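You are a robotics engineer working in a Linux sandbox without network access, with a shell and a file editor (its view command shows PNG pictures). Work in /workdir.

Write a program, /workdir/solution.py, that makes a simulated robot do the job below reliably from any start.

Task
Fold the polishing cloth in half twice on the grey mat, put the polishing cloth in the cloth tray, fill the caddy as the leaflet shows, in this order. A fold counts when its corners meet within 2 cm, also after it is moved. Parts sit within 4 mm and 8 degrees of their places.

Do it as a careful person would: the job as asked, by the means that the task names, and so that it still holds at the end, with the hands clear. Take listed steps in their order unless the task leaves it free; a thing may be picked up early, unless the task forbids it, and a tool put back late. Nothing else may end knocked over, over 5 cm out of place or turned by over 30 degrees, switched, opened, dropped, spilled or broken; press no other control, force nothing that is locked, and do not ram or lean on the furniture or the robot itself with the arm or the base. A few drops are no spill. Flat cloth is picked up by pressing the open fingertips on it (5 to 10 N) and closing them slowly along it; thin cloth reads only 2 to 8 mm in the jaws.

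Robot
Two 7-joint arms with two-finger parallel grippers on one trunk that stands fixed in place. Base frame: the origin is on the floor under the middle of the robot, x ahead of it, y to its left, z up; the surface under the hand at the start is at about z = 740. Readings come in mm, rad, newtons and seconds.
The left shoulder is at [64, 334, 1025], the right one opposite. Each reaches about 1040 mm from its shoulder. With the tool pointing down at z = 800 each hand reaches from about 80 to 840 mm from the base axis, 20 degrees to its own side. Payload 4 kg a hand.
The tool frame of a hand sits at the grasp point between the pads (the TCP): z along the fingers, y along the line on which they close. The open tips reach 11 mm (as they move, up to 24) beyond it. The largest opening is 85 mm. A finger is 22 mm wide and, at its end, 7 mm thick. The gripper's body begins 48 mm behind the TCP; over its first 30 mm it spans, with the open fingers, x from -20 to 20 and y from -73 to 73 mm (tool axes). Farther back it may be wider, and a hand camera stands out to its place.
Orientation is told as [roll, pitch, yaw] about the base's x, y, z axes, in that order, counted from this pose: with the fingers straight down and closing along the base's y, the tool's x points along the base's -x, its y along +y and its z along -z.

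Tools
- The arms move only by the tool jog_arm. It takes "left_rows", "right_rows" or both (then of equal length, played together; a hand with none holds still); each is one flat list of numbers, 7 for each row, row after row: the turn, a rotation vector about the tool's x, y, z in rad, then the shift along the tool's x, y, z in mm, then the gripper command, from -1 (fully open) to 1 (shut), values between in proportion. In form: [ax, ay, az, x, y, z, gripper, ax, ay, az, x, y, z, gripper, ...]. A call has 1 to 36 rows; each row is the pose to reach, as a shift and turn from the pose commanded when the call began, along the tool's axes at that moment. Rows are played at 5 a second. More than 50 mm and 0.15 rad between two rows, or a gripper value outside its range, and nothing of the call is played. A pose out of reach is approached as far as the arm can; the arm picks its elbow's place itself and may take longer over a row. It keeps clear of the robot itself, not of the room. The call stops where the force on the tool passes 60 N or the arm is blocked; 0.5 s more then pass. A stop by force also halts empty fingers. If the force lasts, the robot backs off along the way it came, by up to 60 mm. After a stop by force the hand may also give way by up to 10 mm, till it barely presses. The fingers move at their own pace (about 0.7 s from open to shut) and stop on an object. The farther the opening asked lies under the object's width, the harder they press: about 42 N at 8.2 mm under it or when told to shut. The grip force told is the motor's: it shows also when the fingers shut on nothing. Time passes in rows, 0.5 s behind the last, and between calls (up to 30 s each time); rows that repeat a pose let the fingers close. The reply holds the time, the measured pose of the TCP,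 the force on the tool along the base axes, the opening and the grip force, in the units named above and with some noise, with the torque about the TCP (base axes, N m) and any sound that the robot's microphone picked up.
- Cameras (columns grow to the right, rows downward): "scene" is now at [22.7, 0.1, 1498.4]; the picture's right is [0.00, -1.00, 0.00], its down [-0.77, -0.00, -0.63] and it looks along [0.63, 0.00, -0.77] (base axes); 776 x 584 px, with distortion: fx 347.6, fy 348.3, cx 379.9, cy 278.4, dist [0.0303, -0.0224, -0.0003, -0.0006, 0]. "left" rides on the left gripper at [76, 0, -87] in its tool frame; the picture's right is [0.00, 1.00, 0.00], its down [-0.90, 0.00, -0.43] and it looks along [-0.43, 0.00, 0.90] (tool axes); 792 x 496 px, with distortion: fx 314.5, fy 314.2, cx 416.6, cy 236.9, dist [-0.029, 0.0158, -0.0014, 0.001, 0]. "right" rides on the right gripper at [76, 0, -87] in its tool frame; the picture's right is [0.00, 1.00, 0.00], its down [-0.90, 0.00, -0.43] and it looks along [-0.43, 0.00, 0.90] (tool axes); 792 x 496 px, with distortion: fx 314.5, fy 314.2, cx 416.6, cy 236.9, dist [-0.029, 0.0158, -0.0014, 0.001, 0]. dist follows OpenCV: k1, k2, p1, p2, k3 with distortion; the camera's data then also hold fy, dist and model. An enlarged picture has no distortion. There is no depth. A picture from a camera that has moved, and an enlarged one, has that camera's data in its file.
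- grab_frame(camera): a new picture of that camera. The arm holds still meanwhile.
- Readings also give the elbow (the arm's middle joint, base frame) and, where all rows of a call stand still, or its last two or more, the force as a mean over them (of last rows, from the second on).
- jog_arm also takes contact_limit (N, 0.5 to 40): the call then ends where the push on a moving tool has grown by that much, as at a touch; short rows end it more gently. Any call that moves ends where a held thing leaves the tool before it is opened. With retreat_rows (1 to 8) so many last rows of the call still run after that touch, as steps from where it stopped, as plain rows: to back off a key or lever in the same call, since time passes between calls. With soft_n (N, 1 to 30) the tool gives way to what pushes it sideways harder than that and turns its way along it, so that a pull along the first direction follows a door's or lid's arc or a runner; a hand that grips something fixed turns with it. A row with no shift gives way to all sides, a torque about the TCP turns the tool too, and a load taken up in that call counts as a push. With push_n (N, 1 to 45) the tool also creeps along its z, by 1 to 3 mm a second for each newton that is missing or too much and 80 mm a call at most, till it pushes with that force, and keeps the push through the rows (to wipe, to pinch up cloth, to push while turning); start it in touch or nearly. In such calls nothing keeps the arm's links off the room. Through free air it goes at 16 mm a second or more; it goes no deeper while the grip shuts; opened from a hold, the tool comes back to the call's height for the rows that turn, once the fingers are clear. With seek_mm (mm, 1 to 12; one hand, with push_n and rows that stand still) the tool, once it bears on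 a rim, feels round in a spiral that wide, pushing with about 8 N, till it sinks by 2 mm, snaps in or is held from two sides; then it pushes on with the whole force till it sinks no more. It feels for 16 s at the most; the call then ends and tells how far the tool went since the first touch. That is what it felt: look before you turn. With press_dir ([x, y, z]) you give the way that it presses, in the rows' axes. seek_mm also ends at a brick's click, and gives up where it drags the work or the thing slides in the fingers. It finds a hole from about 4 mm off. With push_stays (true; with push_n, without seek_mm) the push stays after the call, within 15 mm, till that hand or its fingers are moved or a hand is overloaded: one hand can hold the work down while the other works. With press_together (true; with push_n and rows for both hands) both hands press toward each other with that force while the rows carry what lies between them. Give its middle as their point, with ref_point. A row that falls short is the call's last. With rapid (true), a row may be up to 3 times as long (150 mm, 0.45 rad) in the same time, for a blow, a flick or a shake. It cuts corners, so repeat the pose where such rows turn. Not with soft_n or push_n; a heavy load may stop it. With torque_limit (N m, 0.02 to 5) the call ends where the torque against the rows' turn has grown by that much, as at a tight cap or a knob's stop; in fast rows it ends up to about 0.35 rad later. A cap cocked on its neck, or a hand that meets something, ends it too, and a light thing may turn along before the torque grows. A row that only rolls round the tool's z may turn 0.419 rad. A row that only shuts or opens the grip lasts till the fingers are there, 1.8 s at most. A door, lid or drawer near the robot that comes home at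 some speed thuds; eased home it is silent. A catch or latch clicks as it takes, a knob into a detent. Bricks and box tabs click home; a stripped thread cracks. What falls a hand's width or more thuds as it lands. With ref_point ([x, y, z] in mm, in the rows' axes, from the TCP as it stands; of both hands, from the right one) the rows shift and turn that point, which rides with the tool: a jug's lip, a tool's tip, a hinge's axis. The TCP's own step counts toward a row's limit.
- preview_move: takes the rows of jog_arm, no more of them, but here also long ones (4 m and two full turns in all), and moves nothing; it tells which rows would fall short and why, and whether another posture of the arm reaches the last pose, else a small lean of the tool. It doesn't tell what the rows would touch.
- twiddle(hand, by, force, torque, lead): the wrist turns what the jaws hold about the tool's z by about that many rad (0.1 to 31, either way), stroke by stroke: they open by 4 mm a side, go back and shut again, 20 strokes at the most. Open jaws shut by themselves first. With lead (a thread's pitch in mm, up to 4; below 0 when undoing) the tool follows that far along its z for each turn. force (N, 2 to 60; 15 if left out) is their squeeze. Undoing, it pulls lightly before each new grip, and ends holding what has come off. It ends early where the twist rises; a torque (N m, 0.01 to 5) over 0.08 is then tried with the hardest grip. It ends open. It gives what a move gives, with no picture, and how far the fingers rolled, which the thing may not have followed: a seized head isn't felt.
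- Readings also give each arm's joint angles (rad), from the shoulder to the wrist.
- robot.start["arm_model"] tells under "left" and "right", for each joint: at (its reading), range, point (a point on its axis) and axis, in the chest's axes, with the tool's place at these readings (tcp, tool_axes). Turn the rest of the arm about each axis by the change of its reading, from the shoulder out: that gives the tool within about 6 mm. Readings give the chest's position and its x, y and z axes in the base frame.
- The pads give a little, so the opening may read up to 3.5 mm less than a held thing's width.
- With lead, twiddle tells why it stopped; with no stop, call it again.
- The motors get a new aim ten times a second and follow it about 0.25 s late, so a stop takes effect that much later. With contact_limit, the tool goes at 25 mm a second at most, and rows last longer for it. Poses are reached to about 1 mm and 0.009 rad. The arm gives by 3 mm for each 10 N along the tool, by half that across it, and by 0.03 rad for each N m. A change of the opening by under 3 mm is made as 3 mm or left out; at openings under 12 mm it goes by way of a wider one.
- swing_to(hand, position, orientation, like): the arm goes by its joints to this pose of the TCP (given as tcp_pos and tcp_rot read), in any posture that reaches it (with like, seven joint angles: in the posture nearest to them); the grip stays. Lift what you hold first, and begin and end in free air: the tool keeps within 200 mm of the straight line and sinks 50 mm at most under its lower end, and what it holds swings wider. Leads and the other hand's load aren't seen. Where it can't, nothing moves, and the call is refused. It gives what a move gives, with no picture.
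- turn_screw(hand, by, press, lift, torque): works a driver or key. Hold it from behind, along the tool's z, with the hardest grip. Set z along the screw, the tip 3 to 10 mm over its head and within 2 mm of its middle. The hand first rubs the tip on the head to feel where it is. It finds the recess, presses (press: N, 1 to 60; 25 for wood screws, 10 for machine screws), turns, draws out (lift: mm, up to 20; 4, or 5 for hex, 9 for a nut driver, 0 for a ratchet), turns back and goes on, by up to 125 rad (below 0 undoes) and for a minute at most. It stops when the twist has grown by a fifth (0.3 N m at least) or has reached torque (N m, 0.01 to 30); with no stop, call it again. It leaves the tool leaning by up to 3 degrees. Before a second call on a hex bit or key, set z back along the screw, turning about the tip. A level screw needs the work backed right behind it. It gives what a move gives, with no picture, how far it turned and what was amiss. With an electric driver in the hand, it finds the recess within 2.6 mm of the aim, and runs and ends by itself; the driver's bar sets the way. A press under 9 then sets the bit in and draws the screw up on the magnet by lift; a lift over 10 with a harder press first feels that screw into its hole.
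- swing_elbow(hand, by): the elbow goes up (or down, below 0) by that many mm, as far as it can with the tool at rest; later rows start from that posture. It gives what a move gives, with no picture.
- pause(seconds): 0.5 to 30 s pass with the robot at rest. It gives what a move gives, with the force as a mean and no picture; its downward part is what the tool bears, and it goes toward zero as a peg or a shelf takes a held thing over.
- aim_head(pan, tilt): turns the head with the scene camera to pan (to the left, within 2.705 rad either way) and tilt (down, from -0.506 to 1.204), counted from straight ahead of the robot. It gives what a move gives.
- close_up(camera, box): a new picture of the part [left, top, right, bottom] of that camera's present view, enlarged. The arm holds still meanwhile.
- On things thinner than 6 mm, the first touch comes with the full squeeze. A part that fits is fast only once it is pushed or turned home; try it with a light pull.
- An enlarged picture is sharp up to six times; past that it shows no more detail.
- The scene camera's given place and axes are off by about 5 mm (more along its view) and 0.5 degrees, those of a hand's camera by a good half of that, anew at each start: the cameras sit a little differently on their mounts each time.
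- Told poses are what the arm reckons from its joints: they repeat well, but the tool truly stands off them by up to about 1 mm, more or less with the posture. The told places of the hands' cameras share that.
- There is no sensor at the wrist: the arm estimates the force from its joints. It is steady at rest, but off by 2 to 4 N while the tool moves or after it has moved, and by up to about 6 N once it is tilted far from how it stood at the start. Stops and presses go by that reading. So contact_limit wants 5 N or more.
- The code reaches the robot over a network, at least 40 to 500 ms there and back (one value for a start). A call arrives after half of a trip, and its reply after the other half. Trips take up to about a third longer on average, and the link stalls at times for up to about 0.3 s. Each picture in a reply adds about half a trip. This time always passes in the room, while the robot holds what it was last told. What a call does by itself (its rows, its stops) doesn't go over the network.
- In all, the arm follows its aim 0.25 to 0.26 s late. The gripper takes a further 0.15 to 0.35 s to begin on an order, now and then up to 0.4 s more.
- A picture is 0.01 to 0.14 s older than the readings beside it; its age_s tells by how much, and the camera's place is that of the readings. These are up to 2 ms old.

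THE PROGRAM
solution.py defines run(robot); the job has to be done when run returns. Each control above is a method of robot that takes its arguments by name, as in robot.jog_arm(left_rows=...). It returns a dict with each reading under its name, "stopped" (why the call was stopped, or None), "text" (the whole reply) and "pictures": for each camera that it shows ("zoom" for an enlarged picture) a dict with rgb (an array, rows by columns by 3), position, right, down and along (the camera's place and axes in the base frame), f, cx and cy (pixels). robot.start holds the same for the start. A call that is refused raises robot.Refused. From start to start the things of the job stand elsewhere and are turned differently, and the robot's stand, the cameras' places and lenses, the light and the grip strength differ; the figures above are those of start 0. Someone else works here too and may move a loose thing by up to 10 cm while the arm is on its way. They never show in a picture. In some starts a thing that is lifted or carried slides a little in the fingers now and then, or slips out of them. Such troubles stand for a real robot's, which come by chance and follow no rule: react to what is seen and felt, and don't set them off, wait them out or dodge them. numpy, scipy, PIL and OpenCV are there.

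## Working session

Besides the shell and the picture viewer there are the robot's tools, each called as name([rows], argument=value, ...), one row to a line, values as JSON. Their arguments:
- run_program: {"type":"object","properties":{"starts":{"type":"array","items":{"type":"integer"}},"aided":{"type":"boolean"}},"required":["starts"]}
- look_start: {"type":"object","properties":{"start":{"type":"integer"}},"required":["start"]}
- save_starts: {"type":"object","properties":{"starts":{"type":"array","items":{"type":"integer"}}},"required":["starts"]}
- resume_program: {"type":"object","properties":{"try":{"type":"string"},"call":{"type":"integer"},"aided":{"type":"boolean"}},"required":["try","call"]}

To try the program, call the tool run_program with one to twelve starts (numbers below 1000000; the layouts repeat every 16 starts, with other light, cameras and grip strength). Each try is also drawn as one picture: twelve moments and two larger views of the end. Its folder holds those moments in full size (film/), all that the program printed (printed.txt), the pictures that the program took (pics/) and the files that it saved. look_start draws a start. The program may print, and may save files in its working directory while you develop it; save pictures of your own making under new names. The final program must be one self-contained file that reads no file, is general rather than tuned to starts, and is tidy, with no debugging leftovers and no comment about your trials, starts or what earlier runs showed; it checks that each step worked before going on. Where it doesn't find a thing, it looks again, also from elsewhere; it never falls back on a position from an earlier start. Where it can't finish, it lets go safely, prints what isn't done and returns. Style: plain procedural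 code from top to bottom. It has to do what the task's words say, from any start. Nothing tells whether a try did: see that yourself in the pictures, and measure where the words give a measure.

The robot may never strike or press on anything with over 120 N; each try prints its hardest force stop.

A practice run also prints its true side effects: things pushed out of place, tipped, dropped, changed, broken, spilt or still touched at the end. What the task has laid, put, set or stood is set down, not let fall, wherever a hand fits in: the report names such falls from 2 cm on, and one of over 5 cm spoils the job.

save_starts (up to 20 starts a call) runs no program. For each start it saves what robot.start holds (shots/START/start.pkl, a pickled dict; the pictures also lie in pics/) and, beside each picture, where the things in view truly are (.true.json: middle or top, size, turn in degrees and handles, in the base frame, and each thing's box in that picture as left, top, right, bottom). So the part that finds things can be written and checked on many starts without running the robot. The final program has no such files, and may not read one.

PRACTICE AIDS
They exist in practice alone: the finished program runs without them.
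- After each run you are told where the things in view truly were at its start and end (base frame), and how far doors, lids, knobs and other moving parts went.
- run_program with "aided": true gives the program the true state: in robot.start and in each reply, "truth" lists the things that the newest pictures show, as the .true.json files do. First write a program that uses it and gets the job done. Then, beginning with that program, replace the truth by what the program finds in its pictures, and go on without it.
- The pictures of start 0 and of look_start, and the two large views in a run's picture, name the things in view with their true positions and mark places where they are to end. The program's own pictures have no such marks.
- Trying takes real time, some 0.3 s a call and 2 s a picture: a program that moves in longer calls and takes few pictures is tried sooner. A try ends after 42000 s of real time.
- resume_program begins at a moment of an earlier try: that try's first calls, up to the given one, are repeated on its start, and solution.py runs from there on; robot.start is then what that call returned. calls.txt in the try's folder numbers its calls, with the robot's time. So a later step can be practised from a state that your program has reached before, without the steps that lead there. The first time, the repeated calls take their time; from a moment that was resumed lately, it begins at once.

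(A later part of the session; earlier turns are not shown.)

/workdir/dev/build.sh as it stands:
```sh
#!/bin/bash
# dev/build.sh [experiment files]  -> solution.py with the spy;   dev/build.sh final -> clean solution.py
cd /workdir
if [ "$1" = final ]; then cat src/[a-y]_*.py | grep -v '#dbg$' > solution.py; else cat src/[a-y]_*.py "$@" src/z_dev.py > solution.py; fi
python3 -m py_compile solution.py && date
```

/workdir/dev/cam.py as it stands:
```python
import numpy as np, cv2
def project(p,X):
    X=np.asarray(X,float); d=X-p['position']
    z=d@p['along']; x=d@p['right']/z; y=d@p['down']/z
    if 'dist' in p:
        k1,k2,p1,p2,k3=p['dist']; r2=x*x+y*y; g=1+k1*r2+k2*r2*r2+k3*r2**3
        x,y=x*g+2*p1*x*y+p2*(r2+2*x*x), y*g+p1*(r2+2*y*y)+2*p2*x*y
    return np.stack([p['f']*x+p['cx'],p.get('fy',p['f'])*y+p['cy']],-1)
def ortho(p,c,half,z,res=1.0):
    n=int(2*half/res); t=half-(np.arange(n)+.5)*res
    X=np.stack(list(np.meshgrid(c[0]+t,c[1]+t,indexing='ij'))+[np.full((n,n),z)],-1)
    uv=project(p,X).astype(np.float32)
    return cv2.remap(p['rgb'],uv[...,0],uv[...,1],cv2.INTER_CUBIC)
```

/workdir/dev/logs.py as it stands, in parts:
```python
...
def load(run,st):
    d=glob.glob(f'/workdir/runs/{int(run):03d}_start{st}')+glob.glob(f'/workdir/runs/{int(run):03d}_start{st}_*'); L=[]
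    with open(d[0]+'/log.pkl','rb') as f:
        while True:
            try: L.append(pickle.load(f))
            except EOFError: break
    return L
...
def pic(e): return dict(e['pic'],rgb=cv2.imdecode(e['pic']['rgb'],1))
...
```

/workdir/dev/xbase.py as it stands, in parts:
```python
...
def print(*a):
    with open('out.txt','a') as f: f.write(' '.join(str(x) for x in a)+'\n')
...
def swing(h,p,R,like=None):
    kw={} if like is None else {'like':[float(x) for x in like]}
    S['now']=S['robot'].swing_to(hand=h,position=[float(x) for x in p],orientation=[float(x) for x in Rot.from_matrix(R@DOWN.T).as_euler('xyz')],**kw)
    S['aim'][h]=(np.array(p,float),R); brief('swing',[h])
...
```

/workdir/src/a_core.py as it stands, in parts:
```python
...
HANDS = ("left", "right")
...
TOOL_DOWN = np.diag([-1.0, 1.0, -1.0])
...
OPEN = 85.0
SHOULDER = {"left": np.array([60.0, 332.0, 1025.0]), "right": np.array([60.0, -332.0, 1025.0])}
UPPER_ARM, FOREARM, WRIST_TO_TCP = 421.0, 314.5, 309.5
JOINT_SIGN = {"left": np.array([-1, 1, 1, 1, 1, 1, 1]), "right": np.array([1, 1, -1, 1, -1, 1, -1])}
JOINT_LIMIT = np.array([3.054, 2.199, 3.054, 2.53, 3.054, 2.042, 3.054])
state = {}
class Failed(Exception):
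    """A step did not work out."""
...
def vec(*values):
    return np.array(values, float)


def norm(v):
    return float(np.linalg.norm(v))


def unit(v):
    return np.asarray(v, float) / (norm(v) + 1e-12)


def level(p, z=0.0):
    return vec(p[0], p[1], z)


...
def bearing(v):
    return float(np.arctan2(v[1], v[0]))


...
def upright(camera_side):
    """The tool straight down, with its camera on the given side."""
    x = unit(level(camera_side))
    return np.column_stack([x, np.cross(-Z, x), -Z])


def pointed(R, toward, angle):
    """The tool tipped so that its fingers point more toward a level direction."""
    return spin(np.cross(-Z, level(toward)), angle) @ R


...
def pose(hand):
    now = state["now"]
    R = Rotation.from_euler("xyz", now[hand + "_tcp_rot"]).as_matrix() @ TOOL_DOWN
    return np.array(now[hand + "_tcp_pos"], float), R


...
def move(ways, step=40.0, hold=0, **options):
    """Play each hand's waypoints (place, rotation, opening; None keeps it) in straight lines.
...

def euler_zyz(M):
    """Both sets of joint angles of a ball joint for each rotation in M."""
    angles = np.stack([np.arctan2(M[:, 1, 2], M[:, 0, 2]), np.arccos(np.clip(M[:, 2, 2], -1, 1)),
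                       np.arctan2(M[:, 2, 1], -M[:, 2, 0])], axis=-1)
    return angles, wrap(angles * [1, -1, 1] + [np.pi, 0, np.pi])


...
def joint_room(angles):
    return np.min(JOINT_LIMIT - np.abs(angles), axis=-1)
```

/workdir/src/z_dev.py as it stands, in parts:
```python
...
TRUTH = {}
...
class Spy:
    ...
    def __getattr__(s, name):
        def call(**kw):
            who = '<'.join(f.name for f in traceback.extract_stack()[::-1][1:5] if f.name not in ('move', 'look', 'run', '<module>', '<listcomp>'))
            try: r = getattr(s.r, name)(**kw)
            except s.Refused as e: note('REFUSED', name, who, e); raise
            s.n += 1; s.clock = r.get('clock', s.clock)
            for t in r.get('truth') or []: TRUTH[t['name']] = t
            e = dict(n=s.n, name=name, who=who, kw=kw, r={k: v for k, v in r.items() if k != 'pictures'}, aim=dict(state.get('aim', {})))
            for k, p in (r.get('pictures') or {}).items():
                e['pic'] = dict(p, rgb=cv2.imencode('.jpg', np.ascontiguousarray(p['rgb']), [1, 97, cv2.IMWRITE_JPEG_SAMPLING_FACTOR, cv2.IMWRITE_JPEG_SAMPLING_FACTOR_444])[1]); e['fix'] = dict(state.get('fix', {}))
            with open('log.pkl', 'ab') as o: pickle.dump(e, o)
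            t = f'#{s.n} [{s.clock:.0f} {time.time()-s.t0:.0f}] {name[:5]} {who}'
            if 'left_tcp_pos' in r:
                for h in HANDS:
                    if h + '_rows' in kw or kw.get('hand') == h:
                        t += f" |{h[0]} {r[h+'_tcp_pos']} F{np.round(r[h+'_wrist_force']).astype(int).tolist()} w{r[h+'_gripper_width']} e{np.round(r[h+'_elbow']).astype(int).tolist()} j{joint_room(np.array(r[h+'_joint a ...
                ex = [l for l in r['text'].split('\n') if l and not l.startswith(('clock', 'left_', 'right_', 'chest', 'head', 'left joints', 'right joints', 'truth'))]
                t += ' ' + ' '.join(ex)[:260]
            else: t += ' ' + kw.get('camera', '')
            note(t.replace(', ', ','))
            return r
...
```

View /workdir/view/a.png

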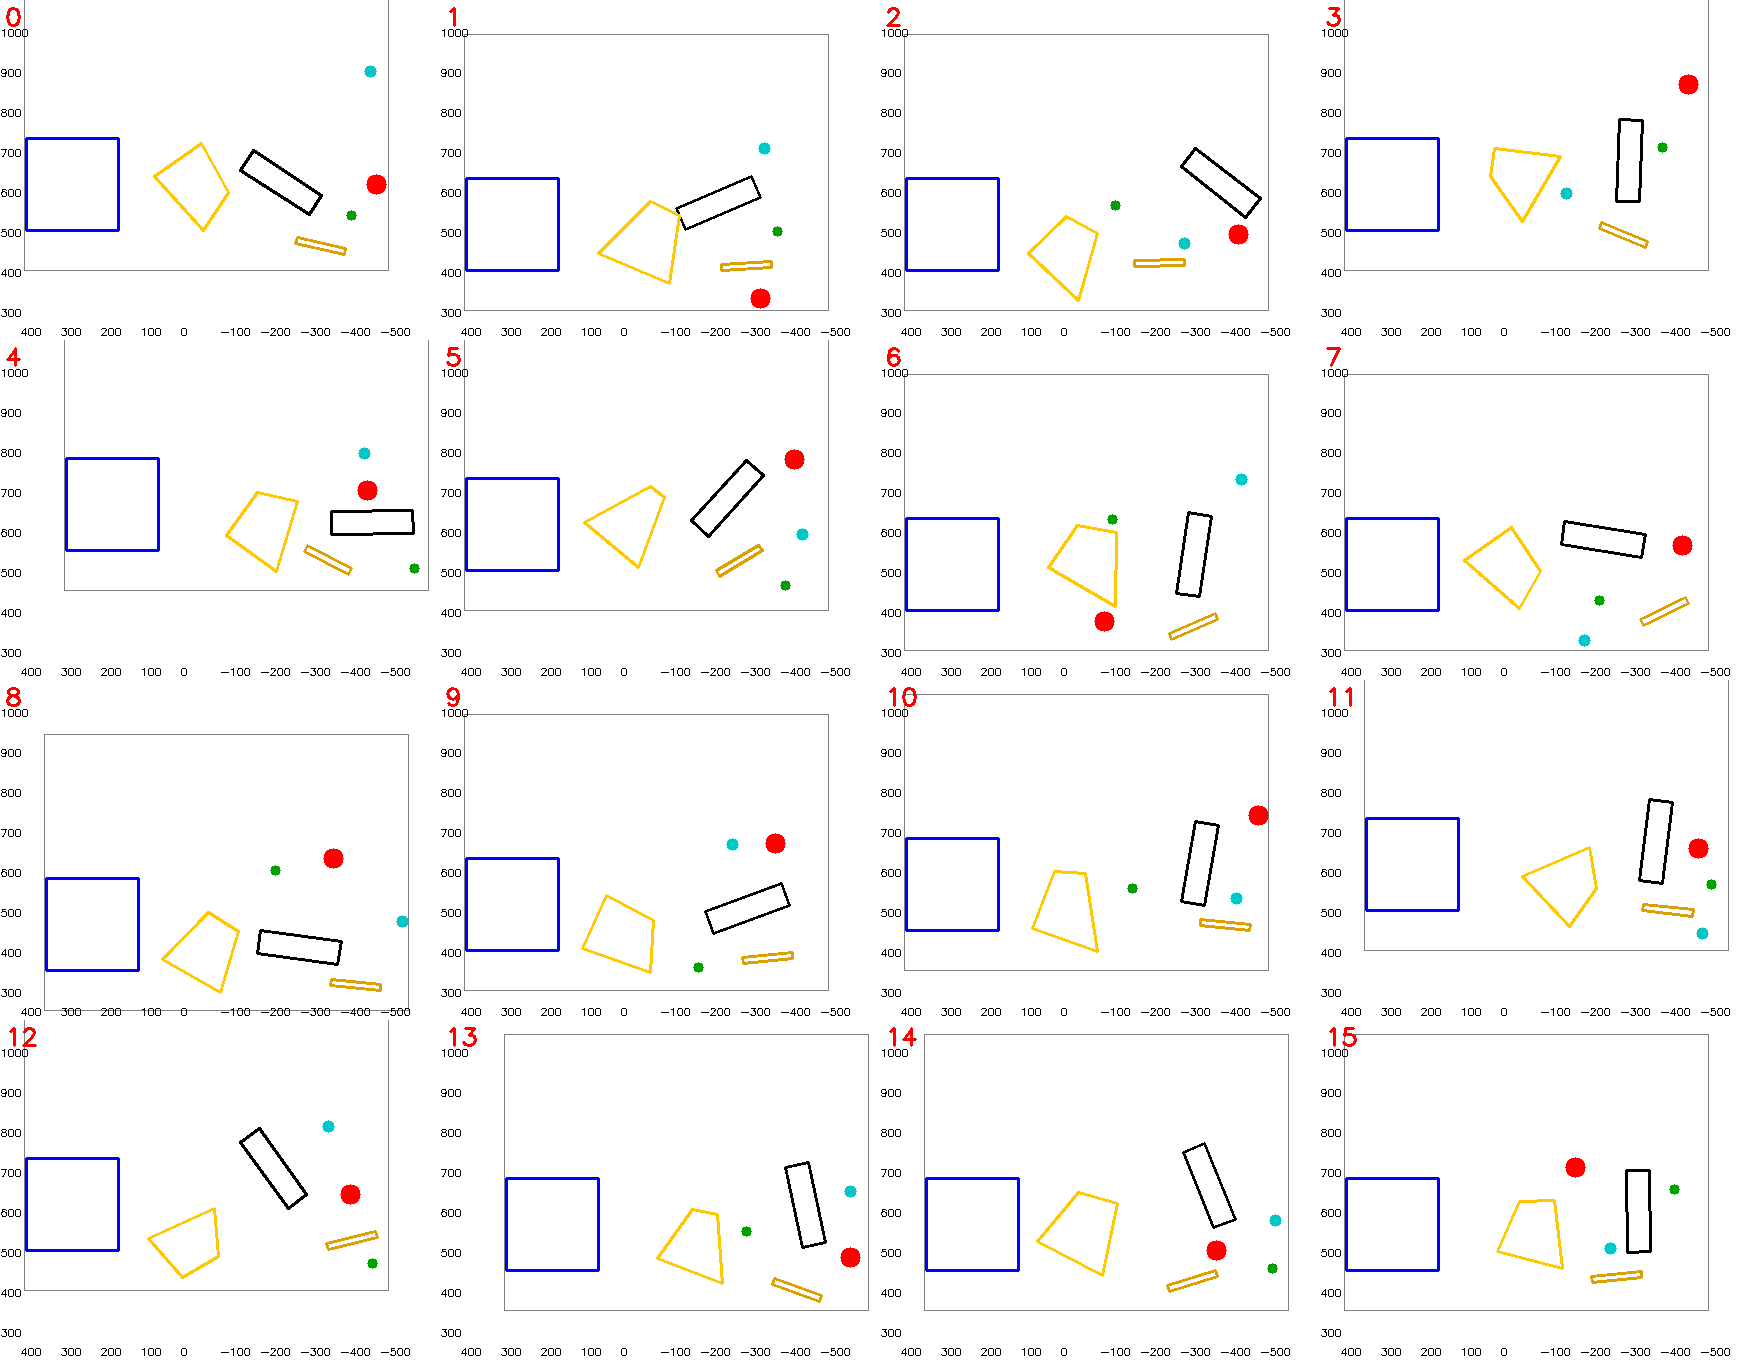

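View /workdir/view/scene_0.png

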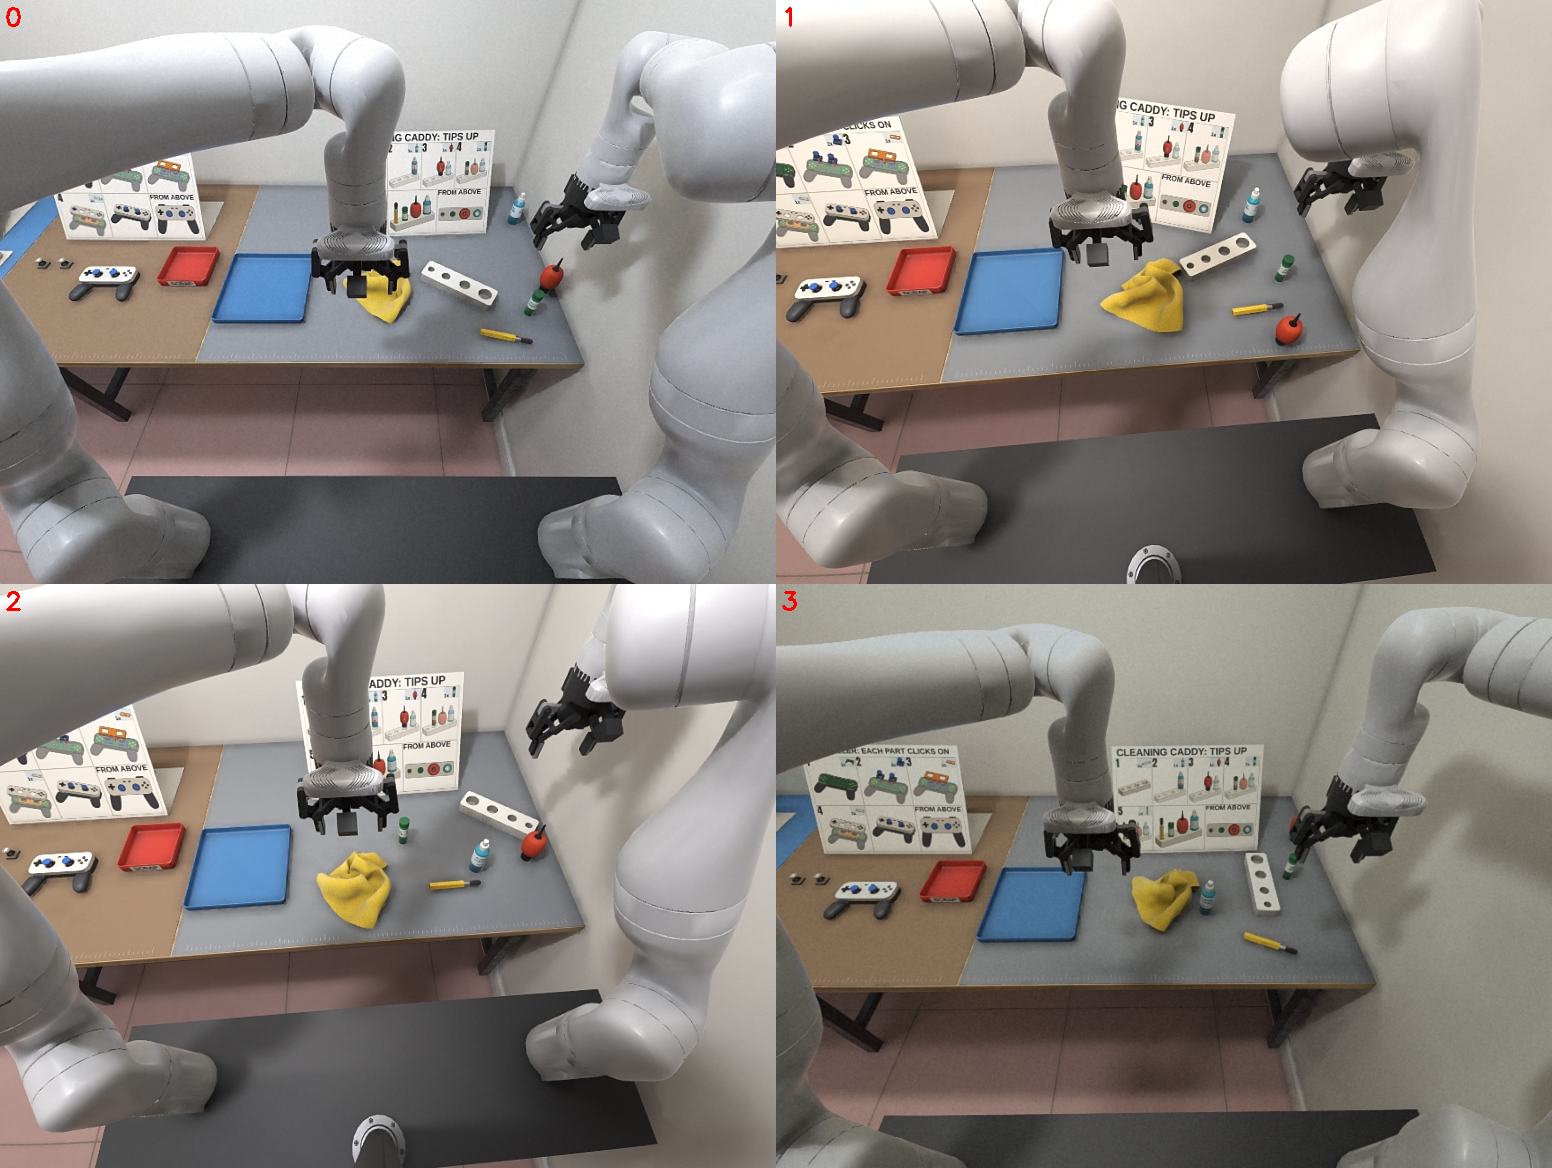

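```bash
cd /workdir; cat dev/e5.py | head -80; python3 - <<'E'
import sys; sys.path.insert(0,'dev')
from logs import *
L=load(8,5)
for e in L:
    if 'pic' in e: p=pic(e); print(e['n'],e['name'],e['kw'],p['rgb'].shape,[k for k in p],p['f'])
import pickle
s=pickle.load(open('shots/0/start.pkl','rb')); print(s.keys())
E
```

```text
def begin(robot):
    state.update(robot=robot, now=robot.start if 'left_tcp_pos' in robot.start else robot.pause(seconds=.5))
    state['aim']={h:pose(h) for h in HANDS}; state['gap']={h:OPEN for h in HANDS}; state['floor']={}
from_cam=lambda p,Xw:(lambda d:vec(p['cx']+p['f']*(d@p['right'])/(d@p['along']),p['cy']+p['f']*(d@p['down'])/(d@p['along'])))(Xw-np.array(p['position']))
def K(tag,c,half=190):
    p=state['robot'].start['pictures']['scene']; u=from_cam(p,np.array(c,float)); s=half*p['f']/norm(c-np.array(p['position']))
    state['robot'].close_up(camera='scene',box=[int(u[0]-s*1.33),int(u[1]-s),int(u[0]+s*1.33),int(u[1]+s)])
    k=true_corners(); note('K',tag,k,TRUTH['polishing cloth']['top_z']); return k
def hz(h): state['robot'].close_up(camera=h,box=[257,130,577,330])
def rolled(h,R):
    R0=state['aim'][h][1]; q7=joints(h)[6]*JOINT_SIGN[h][6]
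    x=R0.T@R[:,0]; a=np.arctan2(x[1],x[0]); a=wrap(q7+a)-q7
    return R0@spin(Z,a/2)
def sweep_rows(h,c,u,cam,a,tilt,press=1.5,n=None,extra=23):
    g=a+extra; side=np.cross(Z,u); R=pointed(upright(side*np.sign(side@cam)),u,tilt)
    P=lambda w,dz=0: tips_at(level(c,state['floor'][h]-press+dz+(w/2+7)*np.sin(tilt))-u*w/2,R,w)
    return [P(g,50),P(g,8),P(g)],[P(w) for w in np.linspace(g,0,(n or int(np.ceil(g/10)))+1)[1:]]
def do_grip(rows,pics=False):
    move({h:[((state['aim'][h][0]+r[0][0][0])/2+Z*20,rolled(h,r[0][0][1]),r[0][0][2])]+r[0] for h,r in rows.items()},hold=1)
    move({h:r[1] for h,r in rows.items()},hold=3)
    if pics:
        for h in rows: hz(h)
def let_go(outs,gap=20):
    move({h:(None,None,gap) for h in outs},hold=1)
    move({h:[(state['aim'][h][0]+o*12+Z*14,),(state['aim'][h][0]+o*25+Z*70,None,50)] for h,o in outs.items()},step=20)
def park(): move({'left':(vec(470,290,920),),'right':(vec(470,-290,920),)})
def experiment(robot):
    begin(robot); v=variant()%12
    a=(22,28)[v%2]; mode=(v//2)%3; lean=(.09,.45)[v//6]; slack=3
    tilt2=np.radians((2,5,3.5)[v%3]); a2=(25,32)[(v//3)%2]; press2=(1.5,2.5)[v//6]
    note('VAR a',a,'mode',mode,'lean',lean,'tilt2',np.degrees(tilt2),'a2',a2,'press2',press2)
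    k=true_corners(); F=403; yc=0
    Rl,Rr=upright(X),upright(-Y)
    move({'left':[(vec(440,150,1000),rolled('left',Rl)),(vec(450,170,880),Rl,50)],'right':[(vec(480,-250,1000),rolled('right',Rr)),(vec(450,-100,880),Rr,50)]})
    move({h:[(level(state['aim'][h][0],765),),(level(state['aim'][h][0],758.5),)] for h in HANDS},hold=2)
    state['floor']={h:pose(h)[0][2]-tip_length(50) for h in HANDS}; note(state['floor'])
    move({h:(level(state['aim'][h][0],860),) for h in HANDS})
    dl,dr=-Y,unit(vec(1,-.15,0))
    do_grip({'left':sweep_rows('left',k[3]+25*dl,dl,X,25,.06),'right':sweep_rows('right',k[2]+25*dr,dr,-Y,25,.06)})
    note('W',width('left'),width('right'))
    def R_of(h,yaw,inward,fwd):
        s=SIDE[h]; return pointed(pointed(upright(heading(s*(np.pi/2-yaw))),-s*Y,inward),X,fwd)
    def both(pts,w,**kw): move({h:[tips_at(vec(x,yc+SIDE[h]*(w+dw),z),R_of(h,*r)) for x,z,dw,r in pts] for h in HANDS},**kw)
    H=(0,.4,.15)
    both([(560,900,-40,(.4,.2,.1)),(480,1070,-10,H),(F+10,1070,0,H)],137,hold=1)
    K('hang0',vec(F,0,920),230)
    both([(F+10,1040,0,H),(F+150,910,0,H),(F+290,790,0,(0,.2,.3)),(F+330,755,0,(0,0,.3))],137,step=30)
    let_go({h:X for h in HANDS}); park()
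    k=K('rough',vec(F+180,0,740),230)
    near=sorted(np.argsort(k[:,0])[:2],key=lambda i:-k[i,1]); il,ir=near
    ml,mr=[[j for j in ((i+1)%4,(i-1)%4) if j not in near][0] for i in near]
    e=unit(level(k[il]-k[ir])); f=np.cross(e,Z); d={'left':unit(f-e),'right':unit(f+e)}
    do_grip({h:sweep_rows(h,k[i]+a*d[h],d[h],X,a,.05) for h,i in zip(HANDS,near)},True)
    note('W',width('left'),width('right'))
    o=a*.707; w=157.5-o-slack; H=[(.785,0,.15),(0,0,.15),(0,.6,.15)][mode]; M=[(.785,0,.15),(0.2,0,.15),(0.2,.3,.15)][mode]
    both([(F+130,830,-5,M),(F+150,1000,-5,H),(F+100,1075,0,H),(F+15,1075,0,H)],w,hold=1)
    K('hang',vec(F,0,920),230)
    both([(F+15,1042,0,H),(F+120,945,0,H),(F+265,820,0,M)],w,step=30)
    k=K('laid',vec(F+120,0,740),200)
    B={'left':k[ml],'right':k[mr]}; e=unit(level(k[ml]-k[mr])); f=np.cross(e,Z); mid=level(k[ml]+k[mr])/2
    ways={}
    for h in HANDS:
        s=SIDE[h]; dd=unit(f-s*e); Rend=pointed(upright(np.cross(Z,dd)*s),dd,lean); R0=state['aim'][h][1]
        rv=Rotation.from_matrix(Rend@R0.T).as_rotvec()
        ways[h]=[tips_at(mid+f*x+s*e*(w+slack*t)+Z*(740+z),Rotation.from_rotvec(rv*t).as_matrix()@R0) for x,z,t in ((190,105,.1),(140,110,.3),(80,80,.6),(o+15,35,.9),(o,6+7*np.sin(lean),1))]
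    move(ways,step=30,hold=1)
    let_go({h:-unit(f-SIDE[h]*e) for h in HANDS}); park()
    k=K('fold1',vec(F+110,0,740),170); say('E1',np.round(k[il]-k[ml]),np.round(k[ir]-k[mr])); note('E1',k[il]-k[ml],k[ir]-k[mr])
    # second fold, left to right
    e=unit(level(k[ml]-k[mr])); f=np.cross(e,Z); dd=unit(f-e); tip=level(k[il]+k[ml])/2; goal=level(k[ir]+k[mr])/2; o2=a2*.707
    do_grip({'right':sweep_rows('right',tip+a2*dd,dd,X,a2,tilt2,press2)},True)
    G=tips('right')+Z*4; Rn=state['aim']['right'][1]
    move({'right':tips_at(G,pointed(Rn,X,.35))})
    do_grip({'left':sweep_rows('left',tip+f*142-e*22,-e,X,22,.05)},True)
    note('W',width('left'),width('right')); Rf=state['aim']['left'][1]
    ways={h:[] for h in HANDS}; span=norm(goal-tip)
    for t,z in ((.1,35),(.3,90),(.5,115),(.7,88),(.88,35),(1,9)):
        Rr=pointed(spin(Z,-np.pi/2*t)@Rn,X,.35)
        ways['right'].append(tips_at(tip+f*o2-e*(o2+(span-2*o2)*t)+Z*(740+z),Rr))
5 close_up {'camera': 'scene', 'box': [250, 200, 480, 373]} (584, 776, 3) ['position', 'right', 'down', 'along', 'f', 'cx', 'cy', 'age_s', 'rgb'] 1159.8
9 close_up {'camera': 'scene', 'box': [250, 200, 480, 373]} (584, 776, 3) ['position', 'right', 'down', 'along', 'f', 'cx', 'cy', 'age_s', 'rgb'] 1159.8
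15 close_up {'camera': 'scene', 'box': [244, 216, 467, 383]} (584, 776, 3) ['position', 'right', 'down', 'along', 'f', 'cx', 'cy', 'age_s', 'rgb'] 1196.3
17 close_up {'camera': 'scene', 'box': [250, 200, 480, 373]} (584, 776, 3) ['position', 'right', 'down', 'along', 'f', 'cx', 'cy', 'age_s', 'rgb'] 1159.8
18 close_up {'camera': 'scene', 'box': [250, 200, 480, 373]} (584, 776, 3) ['position', 'right', 'down', 'along', 'f', 'cx', 'cy', 'age_s', 'rgb'] 1159.8
19 close_up {'camera': 'scene', 'box': [250, 200, 480, 373]} (584, 776, 3) ['position', 'right', 'down', 'along', 'f', 'cx', 'cy', 'age_s', 'rgb'] 1159.8
22 close_up {'camera': 'left', 'box': [257, 130, 577, 330]} (498, 792, 3) ['position', 'right', 'down', 'along', 'f', 'cx', 'cy', 'age_s', 'rgb'] 771.1
23 close_up {'camera': 'right', 'box': [257, 130, 577, 330]} (498, 792, 3) ['position', 'right', 'down', 'along', 'f', 'cx', 'cy', 'age_s', 'rgb'] 771.1
25 close_up {'camera': 'scene', 'box': [250, 200, 480, 373]} (584, 776, 3) ['position', 'right', 'down', 'along', 'f', 'cx', 'cy', 'age_s', 'rgb'] 1159.8
29 close_up {'camera': 'scene', 'box': [250, 200, 480, 373]} (584, 776, 3) ['position', 'right', 'down', 'along', 'f', 'cx', 'cy', 'age_s', 'rgb'] 1159.8
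30 close_up {'camera': 'scene', 'box': [250, 200, 480, 373]} (584, 776, 3) ['position', 'right', 'down', 'along', 'f', 'cx', 'cy', 'age_s', 'rgb'] 1159.8
31 close_up {'camera': 'scene', 'box': [250, 200, 480, 373]} (584, 776, 3) ['position', 'right', 'down', 'along', 'f', 'cx', 'cy', 'age_s', 'rgb'] 1159.8
34 close_up {'camera': 'left', 'box': [257, 130, 577, 330]} (498, 792, 3) ['position', 'right', 'down', 'along', 'f', 'cx', 'cy', 'age_s', 'rgb'] 771.1
35 close_up {'camera': 'right', 'box': [257, 130, 577, 330]} (498, 792, 3) ['position', 'right', 'down', 'along', 'f', 'cx', 'cy', 'age_s', 'rgb'] 771.1
37 close_up {'camera': 'scene', 'box': [250, 200, 480, 373]} (584, 776, 3) ['position', 'right', 'down', 'along', 'f', 'cx', 'cy', 'age_s', 'rgb'] 1159.8
41 close_up {'camera': 'scene', 'box': [250, 200, 480, 373]} (584, 776, 3) ['position', 'right', 'down', 'along', 'f', 'cx', 'cy', 'age_s', 'rgb'] 1159.8
42 close_up {'camera': 'scene', 'box': [250, 200, 480, 373]} (584, 776, 3) ['position', 'right', 'down', 'along', 'f', 'cx', 'cy', 'age_s', 'rgb'] 1159.8
43 close_up {'camera': 'scene', 'box': [250, 200, 480, 373]} (584, 776, 3) ['position', 'right', 'down', 'along', 'f', 'cx', 'cy', 'age_s', 'rgb'] 1159.8
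47 close_up {'camera': 'left', 'box': [257, 130, 577, 330]} (498, 792, 3) ['position', 'right', 'down', 'along', 'f', 'cx', 'cy', 'age_s', 'rgb'] 771.1
48 close_up {'camera': 'right', 'box': [257, 130, 577, 330]} (498, 792, 3) ['position', 'right', 'down', 'along', 'f', 'cx', 'cy', 'age_s', 'rgb'] 771.1
50 close_up {'camera': 'scene', 'box': [250, 200, 480, 373]} (584, 776, 3) ['position', 'right', 'down', 'along', 'f', 'cx', 'cy', 'age_s', 'rgb'] 1159.8
54 close_up {'camera': 'scene', 'box': [250, 200, 480, 373]} (584, 776, 3) ['position', 'right', 'down', 'along', 'f', 'cx', 'cy', 'age_s', 'rgb'] 1159.8
55 close_up {'camera': 'scene', 'box': [250, 200, 480, 373]} (584, 776, 3) ['position', 'right', 'down', 'along', 'f', 'cx', 'cy', 'age_s', 'rgb'] 1159.8
56 close_up {'camera': 'scene', 'box': [250, 200, 480, 373]} (584, 776, 3) ['position', 'right', 'down', 'along', 'f', 'cx', 'cy', 'age_s', 'rgb'] 1159.8
59 close_up {'camera': 'left', 'box': [257, 130, 577, 330]} (498, 792, 3) ['position', 'right', 'down', 'along', 'f', 'cx', 'cy', 'age_s', 'rgb'] 771.1
60 close_up {'camera': 'right', 'box': [257, 130, 577, 330]} (498, 792, 3) ['position', 'right', 'down', 'along', 'f', 'cx', 'cy', 'age_s', 'rgb'] 771.1
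62 close_up {'camera': 'scene', 'box': [250, 200, 480, 373]} (584, 776, 3) ['position', 'right', 'down', 'along', 'f', 'cx', 'cy', 'age_s', 'rgb'] 1159.8
66 close_up {'camera': 'scene', 'box': [250, 200, 480, 373]} (584, 776, 3) ['position', 'right', 'down', 'along', 'f', 'cx', 'cy', 'age_s', 'rgb'] 1159.8
67 close_up {'camera': 'scene', 'box': [250, 200, 480, 373]} (584, 776, 3) ['position', 'right', 'down', 'along', 'f', 'cx', 'cy', 'age_s', 'rgb'] 1159.8
68 close_up {'camera': 'scene', 'box': [250, 200, 480, 373]} (584, 776, 3) ['position', 'right', 'down', 'along', 'f', 'cx', 'cy', 'age_s', 'rgb'] 1159.8
72 close_up {'camera': 'left', 'box': [257, 130, 577, 330]} (498, 792, 3) ['position', 'right', 'down', 'along', 'f', 'cx', 'cy', 'age_s', 'rgb'] 771.1
73 close_up {'camera': 'right', 'box': [257, 130, 577, 330]} (498, 792, 3) ['position', 'right', 'down', 'along', 'f', 'cx', 'cy', 'age_s', 'rgb'] 771.1
75 close_up {'camera': 'scene', 'box': [250, 200, 480, 373]} (584, 776, 3) ['position', 'right', 'down', 'along', 'f', 'cx', 'cy', 'age_s', 'rgb'] 1159.8
79 close_up {'camera': 'scene', 'box': [250, 200, 480, 373]} (584, 776, 3) ['position', 'right', 'down', 'along', 'f', 'cx', 'cy', 'age_s', 'rgb'] 1159.8
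80 close_up {'camera': 'scene', 'box': [250, 200, 480, 373]} (584, 776, 3) ['position', 'right', 'down', 'along', 'f', 'cx', 'cy', 'age_s', 'rgb'] 1159.8
81 close_up {'camera': 'scene', 'box': [250, 200, 480, 373]} (584, 776, 3) ['position', 'right', 'down', 'along', 'f', 'cx', 'cy', 'age_s', 'rgb'] 1159.8
85 close_up {'camera': 'left', 'box': [257, 130, 577, 330]} (498, 792, 3) ['position', 'right', 'down', 'along', 'f', 'cx', 'cy', 'age_s', 'rgb'] 771.1
86 close_up {'camera': 'right', 'box': [257, 130, 577, 330]} (498, 792, 3) ['position', 'right', 'down', 'along', 'f', 'cx', 'cy', 'age_s', 'rgb'] 771.1
88 close_up {'camera': 'scene', 'box': [250, 200, 480, 373]} (584, 776, 3) ['position', 'right', 'down', 'along', 'f', 'cx', 'cy', 'age_s', 'rgb'] 1159.8
92 close_up {'camera': 'scene', 'box': [250, 200, 480, 373]} (584, 776, 3) ['position', 'right', 'down', 'along', 'f', 'cx', 'cy', 'age_s', 'rgb'] 1159.8
93 close_up {'camera': 'scene', 'box': [250, 200, 480, 373]} (584, 776, 3) ['position', 'right', 'down', 'along', 'f', 'cx', 'cy', 'age_s', 'rgb'] 1159.8
97 close_up {'camera': 'scene', 'box': [205, 205, 507, 433]} (584, 776, 3) ['position', 'right', 'down', 'along', 'f', 'cx', 'cy', 'age_s', 'rgb'] 882.3
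99 close_up {'camera': 'scene', 'box': [257, 243, 457, 394]} (584, 776, 3) ['position', 'right', 'down', 'along', 'f', 'cx', 'cy', 'age_s', 'rgb'] 1330.3
104 close_up {'camera': 'scene', 'box': [271, 257, 443, 386]} (584, 776, 3) ['position', 'right', 'down', 'along', 'f', 'cx', 'cy', 'age_s', 'rgb'] 1549.1
105 close_up {'camera': 'scene', 'box': [250, 200, 480, 373]} (584, 776, 3) ['position', 'right', 'down', 'along', 'f', 'cx', 'cy', 'age_s', 'rgb'] 1159.8
106 close_up {'camera': 'scene', 'box': [250, 200, 480, 373]} (584, 776, 3) ['position', 'right', 'down', 'along', 'f', 'cx', 'cy', 'age_s', 'rgb'] 1159.8
109 close_up {'camera': 'left', 'box': [257, 130, 577, 330]} (498, 792, 3) ['position', 'right', 'down', 'along', 'f', 'cx', 'cy', 'age_s', 'rgb'] 771.1
110 close_up {'camera': 'right', 'box': [257, 130, 577, 330]} (498, 792, 3) ['position', 'right', 'down', 'along', 'f', 'cx', 'cy', 'age_s', 'rgb'] 771.1
112 close_up {'camera': 'scene', 'box': [250, 200, 480, 373]} (584, 776, 3) ['position', 'right', 'down', 'along', 'f', 'cx', 'cy', 'age_s', 'rgb'] 1159.8
116 close_up {'camera': 'scene', 'box': [250, 200, 480, 373]} (584, 776, 3) ['position', 'right', 'down', 'along', 'f', 'cx', 'cy', 'age_s', 'rgb'] 1159.8
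117 close_up {'camera': 'scene', 'box': [250, 200, 480, 373]} (584, 776, 3) ['position', 'right', 'down', 'along', 'f', 'cx', 'cy', 'age_s', 'rgb'] 1159.8
118 close_up {'camera': 'scene', 'box': [250, 200, 480, 373]} (584, 776, 3) ['position', 'right', 'down', 'along', 'f', 'cx', 'cy', 'age_s', 'rgb'] 1159.8
121 close_up {'camera': 'left', 'box': [257, 130, 577, 330]} (498, 792, 3) ['position', 'right', 'down', 'along', 'f', 'cx', 'cy', 'age_s', 'rgb'] 771.1
122 close_up {'camera': 'right', 'box': [257, 130, 577, 330]} (498, 792, 3) ['position', 'right', 'down', 'along', 'f', 'cx', 'cy', 'age_s', 'rgb'] 771.1
124 close_up {'camera': 'scene', 'box': [250, 200, 480, 373]} (584, 776, 3) ['position', 'right', 'down', 'along', 'f', 'cx', 'cy', 'age_s', 'rgb'] 1159.8
128 close_up {'camera': 'scene', 'box': [250, 200, 480, 373]} (584, 776, 3) ['position', 'right', 'down', 'along', 'f', 'cx', 'cy', 'age_s', 'rgb'] 1159.8
129 close_up {'camera': 'scene', 'box': [250, 200, 480, 373]} (584, 776, 3) ['position', 'right', 'down', 'along', 'f', 'cx', 'cy', 'age_s', 'rgb'] 1159.8
130 close_up {'camera': 'scene', 'box': [250, 200, 480, 373]} (584, 776, 3) ['position', 'right', 'down', 'along', 'f', 'cx', 'cy', 'age_s', 'rgb'] 1159.8
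133 close_up {'camera': 'left', 'box': [257, 130, 577, 330]} (498, 792, 3) ['position', 'right', 'down', 'along', 'f', 'cx', 'cy', 'age_s', 'rgb'] 771.1
134 close_up {'camera': 'right', 'box': [257, 130, 577, 330]} (498, 792, 3) ['position', 'right', 'down', 'along', 'f', 'cx', 'cy', 'age_s', 'rgb'] 771.1
136 close_up {'camera': 'scene', 'box': [250, 200, 480, 373]} (584, 776, 3) ['position', 'right', 'down', 'along', 'f', 'cx', 'cy', 'age_s', 'rgb'] 1159.8
140 close_up {'camera': 'scene', 'box': [250, 200, 480, 373]} (584, 776, 3) ['position', 'right', 'down', 'along', 'f', 'cx', 'cy', 'age_s', 'rgb'] 1159.8
142 close_up {'camera': 'scene', 'box': [271, 257, 443, 386]} (584, 776, 3) ['position', 'right', 'down', 'along', 'f', 'cx', 'cy', 'age_s', 'rgb'] 1549.1
152 close_up {'camera': 'scene', 'box': [318, 270, 449, 368]} (584, 776, 3) ['position', 'right', 'down', 'along', 'f', 'cx', 'cy', 'age_s', 'rgb'] 2031.5
dict_keys(['stopped', 'text', 'clock', 'left_tcp_pos', 'left_tcp_rot', 'left_wrist_force', 'left_ft_torque', 'left_gripper_width', 'left_finger_force', 'left_joint angles', 'left_elbow', 'right_tcp_pos', 'right_tcp_rot', 'right_wrist_force', 'right_ft_torque', 'right_gripper_width', 'right_finger_force', 'right_joint angles', 'right_elbow', 'chest position', 'chest axes', 'head pan, tilt', 'pictures', 'arm_model'])
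```

```bash
cd /workdir; grep -n -i -B1 -A12 "def experiment" dev/e4.py | head -50; cat dev/e3.py | sed -n 1,200p | grep -n -i -E "hang|lay|1130|1120" | head
```

```text
33:    corners('hang',[x0,yc,930],230)
```

```bash
cd /workdir; sed -n 40,90p dev/e4.py | cut -c1-220
```

```text
(no output)
```

```bash
cd /workdir; cat dev/e4.py | cut -c1-240 | tail -42; python3 - <<'E'
import sys; sys.path.insert(0,'dev')
from logs import *
for st in (21,53):
  print([(e['n'],e['who'][:12]) for e in load(6,st) if 'pic' in e][:12])
E
```

```text
VAR=[('straddle',16,64,0,0),('straddle',22,76,0,0),('straddle',28,85,0,0),('deep',35,50,0,0),
     ('diag',25,48,5,1),('diag',35,58,5,1),('diag',45,68,4,1),
     ('edge',15,38,7,1),('edge',25,48,5,1),('edge',35,58,5,1),('edge',25,48,12,1),('edge',30,60,4,0)]
def run(robot):
    begin(robot); k=variant()
    try: chain(robot,k)
    finally: finish()
def chain(robot,k):
    kind,a,g,tilt,sweep=VAR[k]; F=dict(slack=(2,6,10)[k%3],t=(.1,.6)[(k//3)%2],yaw=(0,.78)[k//6]); print(VAR[k],F)
    K=first_fold(robot,**F)
    rows={}
    for h,s,pair in (('left',-1,K[[0,3]]),('right',1,K[[1,2]])):
        m=pair.mean(0); d=unit([1,s,0])
        if kind in('straddle','deep'): c,u,xd=m+a*d,np.cross([0,0,1],d),d
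        elif kind=='diag': c,u,xd=m+a*d,d,V(1,-s,0)
        else: c,u,xd=m+[14,s*(a if sweep else a-g/2+8),0],V(0,s,0),V(1,0,0)
        rows[h]=grip_rows(h,c,u,xd,g,np.radians(tilt),sweep,n=int(np.ceil(g/10)),press=3 if kind=='deep' else 1.5,rest=4 if kind=='deep' else 0)
    pre={h:[(pose(h)[0],roll_to(h,rows[h][0][0][1])[0]),(rows[h][0][0][0]+[0,0,30],rows[h][0][0][1])] for h in HANDS}
    move(**pre,turn=.149)
    grip(rows,'p')
    A={h:S['aim'][h][0] for h in HANDS}
    move(left=(A['left']+[0,-40,80],),right=(A['right']+[0,40,80],),step=25,hold=1)
    K=corners('lifted',[520,0,780],190)
    move(left=(A['left']+[0,0,6],),right=(A['right']+[0,0,6],),step=25)
    release(gap=30)
    move(left=(V(470,260,900),),right=(V(470,-260,900),))
    corners('back',[520,0,750],170)
[]
[]
```

```bash
cd /workdir; python3 - <<'E'
import pickle,numpy as np
s=pickle.load(open('shots/0/start.pkl','rb'))
print(s['arm_model']['right'])
print({k:(v if k!='rgb' else v.shape) for k,v in s['pictures']['right'].items()})
for i in range(16):
    s=pickle.load(open(f'shots/{i}/start.pkl','rb')); print(i,s['left_tcp_pos'],s['right_tcp_pos'],np.round(s['right_elbow']),s['right_joint angles'][::2],s['left_joint angles'][::2])
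E
```

```text
{'at': [0.50929, 0.44925, 0.89413, 1.50447, -0.35413, 1.35595, -2.72725], 'range': [[-3.05433, 3.05433], [-2.19911, 2.19911], [-3.05433, 3.05433], [0.03491, 2.53073], [-3.05433, 3.05433], [-2.04204, 2.04204], [-3.05433, 3.05433]], 'point': [[60.0, -330.0, -128.4], [62.6, -334.7, 0.0], [145.5, -295.7, 189.5], [227.2, -245.5, 376.9], [415.9, -321.3, 330.6], [510.9, -362.6, 308.1], [511.2, -362.4, 140.7]], 'axis': [[0.0, 0.0, 1.0], [-0.4875, 0.8731, 0.0], [-0.3792, -0.2117, -0.9008], [0.3079, 0.8891, -0.3386], [-0.8958, 0.3908, 0.2117], [0.4, 0.9165, 0.0004], [-0.0015, 0.0002, 1.0]], 'slides': [False, False, False, False, False, False, False], 'tcp': [511.4, -362.5, -1.4], 'tool_axes': [[-1.0, -0.0028, -0.0015], [-0.0028, 1.0, -0.0002], [0.0015, -0.0002, -1.0]]}
{'position': array([ 434.3, -362.9, 1110.7]), 'right': array([-5.e-03,  1.e+00,  2.e-04]), 'down': array([0.9025, 0.0044, 0.4306]), 'along': array([ 0.4306,  0.0023, -0.9025]), 'f': 314.5, 'cx': 416.6, 'cy': 236.9, 'fy': 314.2, 'dist': array([-0.029 ,  0.0158, -0.0014,  0.001 ,  0.    ]), 'model': 'radial', 'age_s': 0.049, 'rgb': (496, 792, 3)}
0 [375.3, 22.4, 1057.4] [511.5, -362.3, 1023.5] [ 227. -246. 1402.] [0.51, 0.894, -0.354, -2.728] [0.71, -0.084, 0.026, 2.347]
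1 [374.0, 40.8, 1047.0] [485.5, -376.0, 998.3] [ 250. -176. 1367.] [0.723, 1.367, -0.604, -2.417] [0.648, -0.127, 0.037, 2.363]
2 [376.1, 11.4, 1052.8] [511.5, -371.7, 1063.7] [ 234. -226. 1393.] [0.583, 1.108, -0.433, -2.642] [0.883, 0.14, -0.047, 2.4]
3 [449.7, 96.1, 1056.0] [458.8, -291.9, 1075.9] [ 164. -394. 1427.] [-0.492, -0.799, 0.22, 2.826] [0.269, -0.405, 0.15, 2.47]
4 [540.9, -51.9, 1071.7] [507.6, -444.5, 1084.9] [ 247. -268. 1397.] [0.365, 1.033, -0.403, -2.525] [0.686, 0.066, -0.049, 2.489]
5 [450.9, 91.0, 1058.5] [473.4, -375.2, 1002.9] [ 239. -174. 1373.] [0.761, 1.401, -0.585, -2.416] [0.283, -0.4, 0.15, 2.464]
6 [451.2, 85.4, 1080.5] [445.1, -312.1, 1093.7] [ 141. -232. 1426.] [0.953, 1.227, -0.276, -2.864] [0.321, -0.368, 0.138, 2.47]
7 [375.8, 16.2, 1013.6] [463.6, -421.8, 1081.4] [ 188. -273. 1422.] [0.476, 0.991, -0.272, -2.625] [0.838, 0.082, -0.03, 2.391]
8 [542.6, -33.3, 1089.0] [315.5, -335.2, 1047.3] [  95. -113. 1384.] [-1.768, -1.065, -0.464, -2.334] [0.611, -0.124, 0.091, 2.466]
9 [452.6, 80.8, 1029.8] [472.8, -411.8, 1038.5] [ 248. -193. 1375.] [0.675, 1.442, -0.569, -2.351] [0.271, -0.449, 0.187, 2.414]
10 [376.0, 8.1, 1023.5] [502.2, -387.9, 998.6] [ 267. -186. 1362.] [0.649, 1.319, -0.614, -2.416] [0.738, -0.077, 0.028, 2.325]
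11 [375.9, -6.3, 1039.6] [431.3, -421.8, 1094.7] [ 144. -298. 1436.] [0.447, 0.869, -0.155, -2.716] [0.766, -0.07, 0.026, 2.304]
12 [542.5, 26.9, 1071.5] [497.4, -413.9, 1037.5] [ 240. -239. 1394.] [0.513, 1.115, -0.438, -2.524] [0.49, -0.166, 0.101, 2.529]
13 [376.6, -13.5, 995.6] [412.5, -503.4, 1093.5] [ 155. -326. 1435.] [0.117, 0.74, -0.147, -2.517] [0.78, -0.063, 0.024, 2.292]
14 [542.8, -18.3, 1068.9] [417.8, -407.7, 993.2] [ 206. -195. 1396.] [0.803, 1.471, -0.497, -2.334] [0.607, -0.042, 0.028, 2.506]
15 [458.4, 37.3, 992.1] [493.8, -385.9, 984.2] [ 232. -248. 1400.] [0.487, 0.915, -0.38, -2.634] [0.59, -0.066, 0.031, 2.484]
```

```bash
cd /workdir; python3 - <<'E'
s=open('src/a_core.py').read()
i=s.index('def euler_zyz')
s=s[:i]+'''def swing(hand, p, R):
    """Go by the joints to a pose in free air, ending with the elbow up."""
    rot = Rotation.from_matrix(R @ TOOL_DOWN).as_euler("xyz")
    state["now"] = now = state["robot"].swing_to(hand=hand, position=[float(v) for v in p], orientation=list(map(float, rot)),
                                                 like=[float(v) for v in posture(hand, p, R)[0]])
    state["aim"][hand] = pose(hand)
    if now["stopped"]:
        raise Failed(f"the {hand} arm was stopped on its way")


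def posture(hand, p, R):
    """Joint angles, elbow place and room to the arm's limits (rad) at a pose, with the elbow up."""
    wrist, shoulder = p - WRIST_TO_TCP * R[:, 2], SHOULDER[hand]
    span, line = norm(wrist - shoulder), unit(wrist - shoulder)
    hinge = unit(np.cross(Z, line))
    along = min((UPPER_ARM ** 2 - FOREARM ** 2 + span ** 2) / (2 * span), UPPER_ARM)
    upper = along * line + np.sqrt(UPPER_ARM ** 2 - along ** 2) * np.cross(line, hinge)
    fore = unit(wrist - shoulder - upper)
    M = np.array([np.cross(hinge, fore), hinge, fore]) @ R @ np.diag([-1.0, -1.0, 1.0])
    angles = vec(bearing(line), np.arctan2(upper @ unit(level(line)), upper[2]), 0, np.arccos(np.clip(fore @ unit(upper), -1, 1)),
                 np.arctan2(M[1, 2], M[0, 2]), np.arccos(np.clip(M[2, 2], -1, 1)), np.arctan2(M[2, 1], -M[2, 0]))
    room = min(*(JOINT_LIMIT - np.abs(angles)), angles[3] - 0.1, angles[5] - 0.2)
    return angles * JOINT_SIGN[hand], shoulder + upper, room
'''
open('src/a_core.py','w').write(s)
d=open('src/z_dev.py').read()
d=d.replace("j{joint_room(np.array(r[h+'_joint angles'])):.2f}","j{np.min(JOINT_LIMIT-np.abs(r[h+'_joint angles'])):.2f}")
open('src/z_dev.py','w').write(d)
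E
cat > src/c_camera.py <<'E'


# ---------------------------------------------------------------- cameras

def view_of(picture):
    return {"place": np.array(picture["position"], float), "f": picture["f"], "rgb": picture["rgb"],
            "axes": np.array([picture["right"], picture["down"], picture["along"]], float),
            "centre": vec(picture["cx"], picture["cy"])}


def project(view, points):
    d = (points - view["place"]) @ view["axes"].T
    return view["centre"] + view["f"] * d[..., :2] / np.maximum(d[..., 2:], 10)


def unproject(view, pixels, z):
    """Where the rays through these pixels meet the level z."""
    d = (np.asarray(pixels, float) - view["centre"]) / view["f"]
    rays = d @ view["axes"][:2] + view["axes"][2]
    return view["place"] + rays * (z - view["place"][2]) / np.minimum(rays[..., 2:], -1e-3)


def whole_view(camera):
    """The camera's full view as it stands now, without a picture."""
    view = state["cameras"][camera]
    if camera == "scene":
        return view
    p, R = pose(camera)
    return dict(view, place=p + R @ view["place"], axes=view["axes"] @ R.T)


def look(camera, centre, radius):
    """An enlarged picture of the ball round centre."""
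    whole = whole_view(camera)
    size = vec(*whole["rgb"].shape[1::-1])
    reach = radius * whole["f"] / max((centre - whole["place"]) @ whole["axes"][2], 1)
    half = size / 2 * np.clip(2 * reach / size[1], 1 / 6, 1)
    middle = np.clip(project(whole, centre), half, size - half)
    box = [int(v) for v in (*(middle - half), *(middle + half))]
    view = view_of(state["robot"].close_up(camera=camera, box=box)["pictures"]["zoom"])
    return view
E
cat > dev/g1.py <<'E'
def start_up(robot):
    now=robot.start
    state.update(robot=robot, now=now, gap={h:OPEN for h in HANDS}, cameras={})
    state['aim']={h:pose(h) for h in HANDS}
    for h in HANDS:
        v=view_of(now['pictures'][h]); p,R=pose(h); state['cameras'][h]=dict(v,place=R.T@(v['place']-p),axes=v['axes']@R)
    robot.aim_head(pan=0,tilt=.9)
    state['cameras']['scene']=view_of(robot.grab_frame(camera='scene')['pictures']['scene'])
def experiment(robot):
    start_up(robot)
    move({'left':(vec(420,330,1020),None,OPEN),'right':(vec(430,-220,1020),None,OPEN)})
    swing('left',vec(330,420,1000),upright(X)); swing('right',vec(400,-250,1000),upright(X))
    for h in HANDS: state['robot'].close_up(camera=h,box=[257,180,577,380])
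    move({'right':(vec(210,-330,1000),)})
    look('scene',vec(600,-100,740),420)
    for n in ('cleaner bottle','dust blower','swab tube','lens brush','four-hole caddy'):
        look('scene',vec(*TRUTH[n]['centre']),70 if 'caddy' not in n else 100)
    c=vec(*TRUTH['four-hole caddy']['centre'])
    move({'right':(vec(c[0]-76,max(c[1],-330),1000),)},hold=2); look('right',c,90)
    move({'right':(vec(c[0]-50,max(c[1],-330),900),)},hold=2); look('right',c,90)
    # side views of parts
    b=vec(*TRUTH['dust blower']['centre'])
    R=pointed(upright(-Y),-Y,.9); swing('right',vec(b[0],b[1]+170,930),R); move({'right':(vec(b[0],b[1]+150,850),)},hold=2)
    for n in ('cleaner bottle','dust blower','swab tube'): look('right',vec(*TRUTH[n]['centre']),70)
E
dev/build.sh dev/g1.py; python3 - <<'E'
import sys; sys.path.insert(0,'/workdir'); from solution import *
import pickle
s=pickle.load(open('/workdir/shots/4/start.pkl','rb')); state['now']=s
print(np.round(posture('left',*pose('left'))[0],2),s['left_joint angles']); print(posture('right',vec(210,-330,1000),upright(X)))
print(posture('right',vec(670,-200,850),pointed(upright(-Y),-Y,.9)))
E
```

```text
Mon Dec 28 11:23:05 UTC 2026
[0.67 0.82 0.   0.52 0.   1.8  2.47] [0.686, 0.819, 0.066, 0.531, -0.049, 1.794, 2.489]
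(array([ 0.01333254, -0.34969592, -0.        ,  2.28127223, -0.        ,
        1.21001635, -0.01333254]), array([ -84.22689546, -333.92302527, 1420.5197904 ]), np.float64(0.24872777449143824))
(array([ 0.55053063,  1.34744035, -0.        ,  0.466982  ,  0.76020351,
        1.82114456, -2.11855718]), array([ 409.88336519, -117.22915609, 1118.25296438]), np.float64(0.2208554438116901))
```

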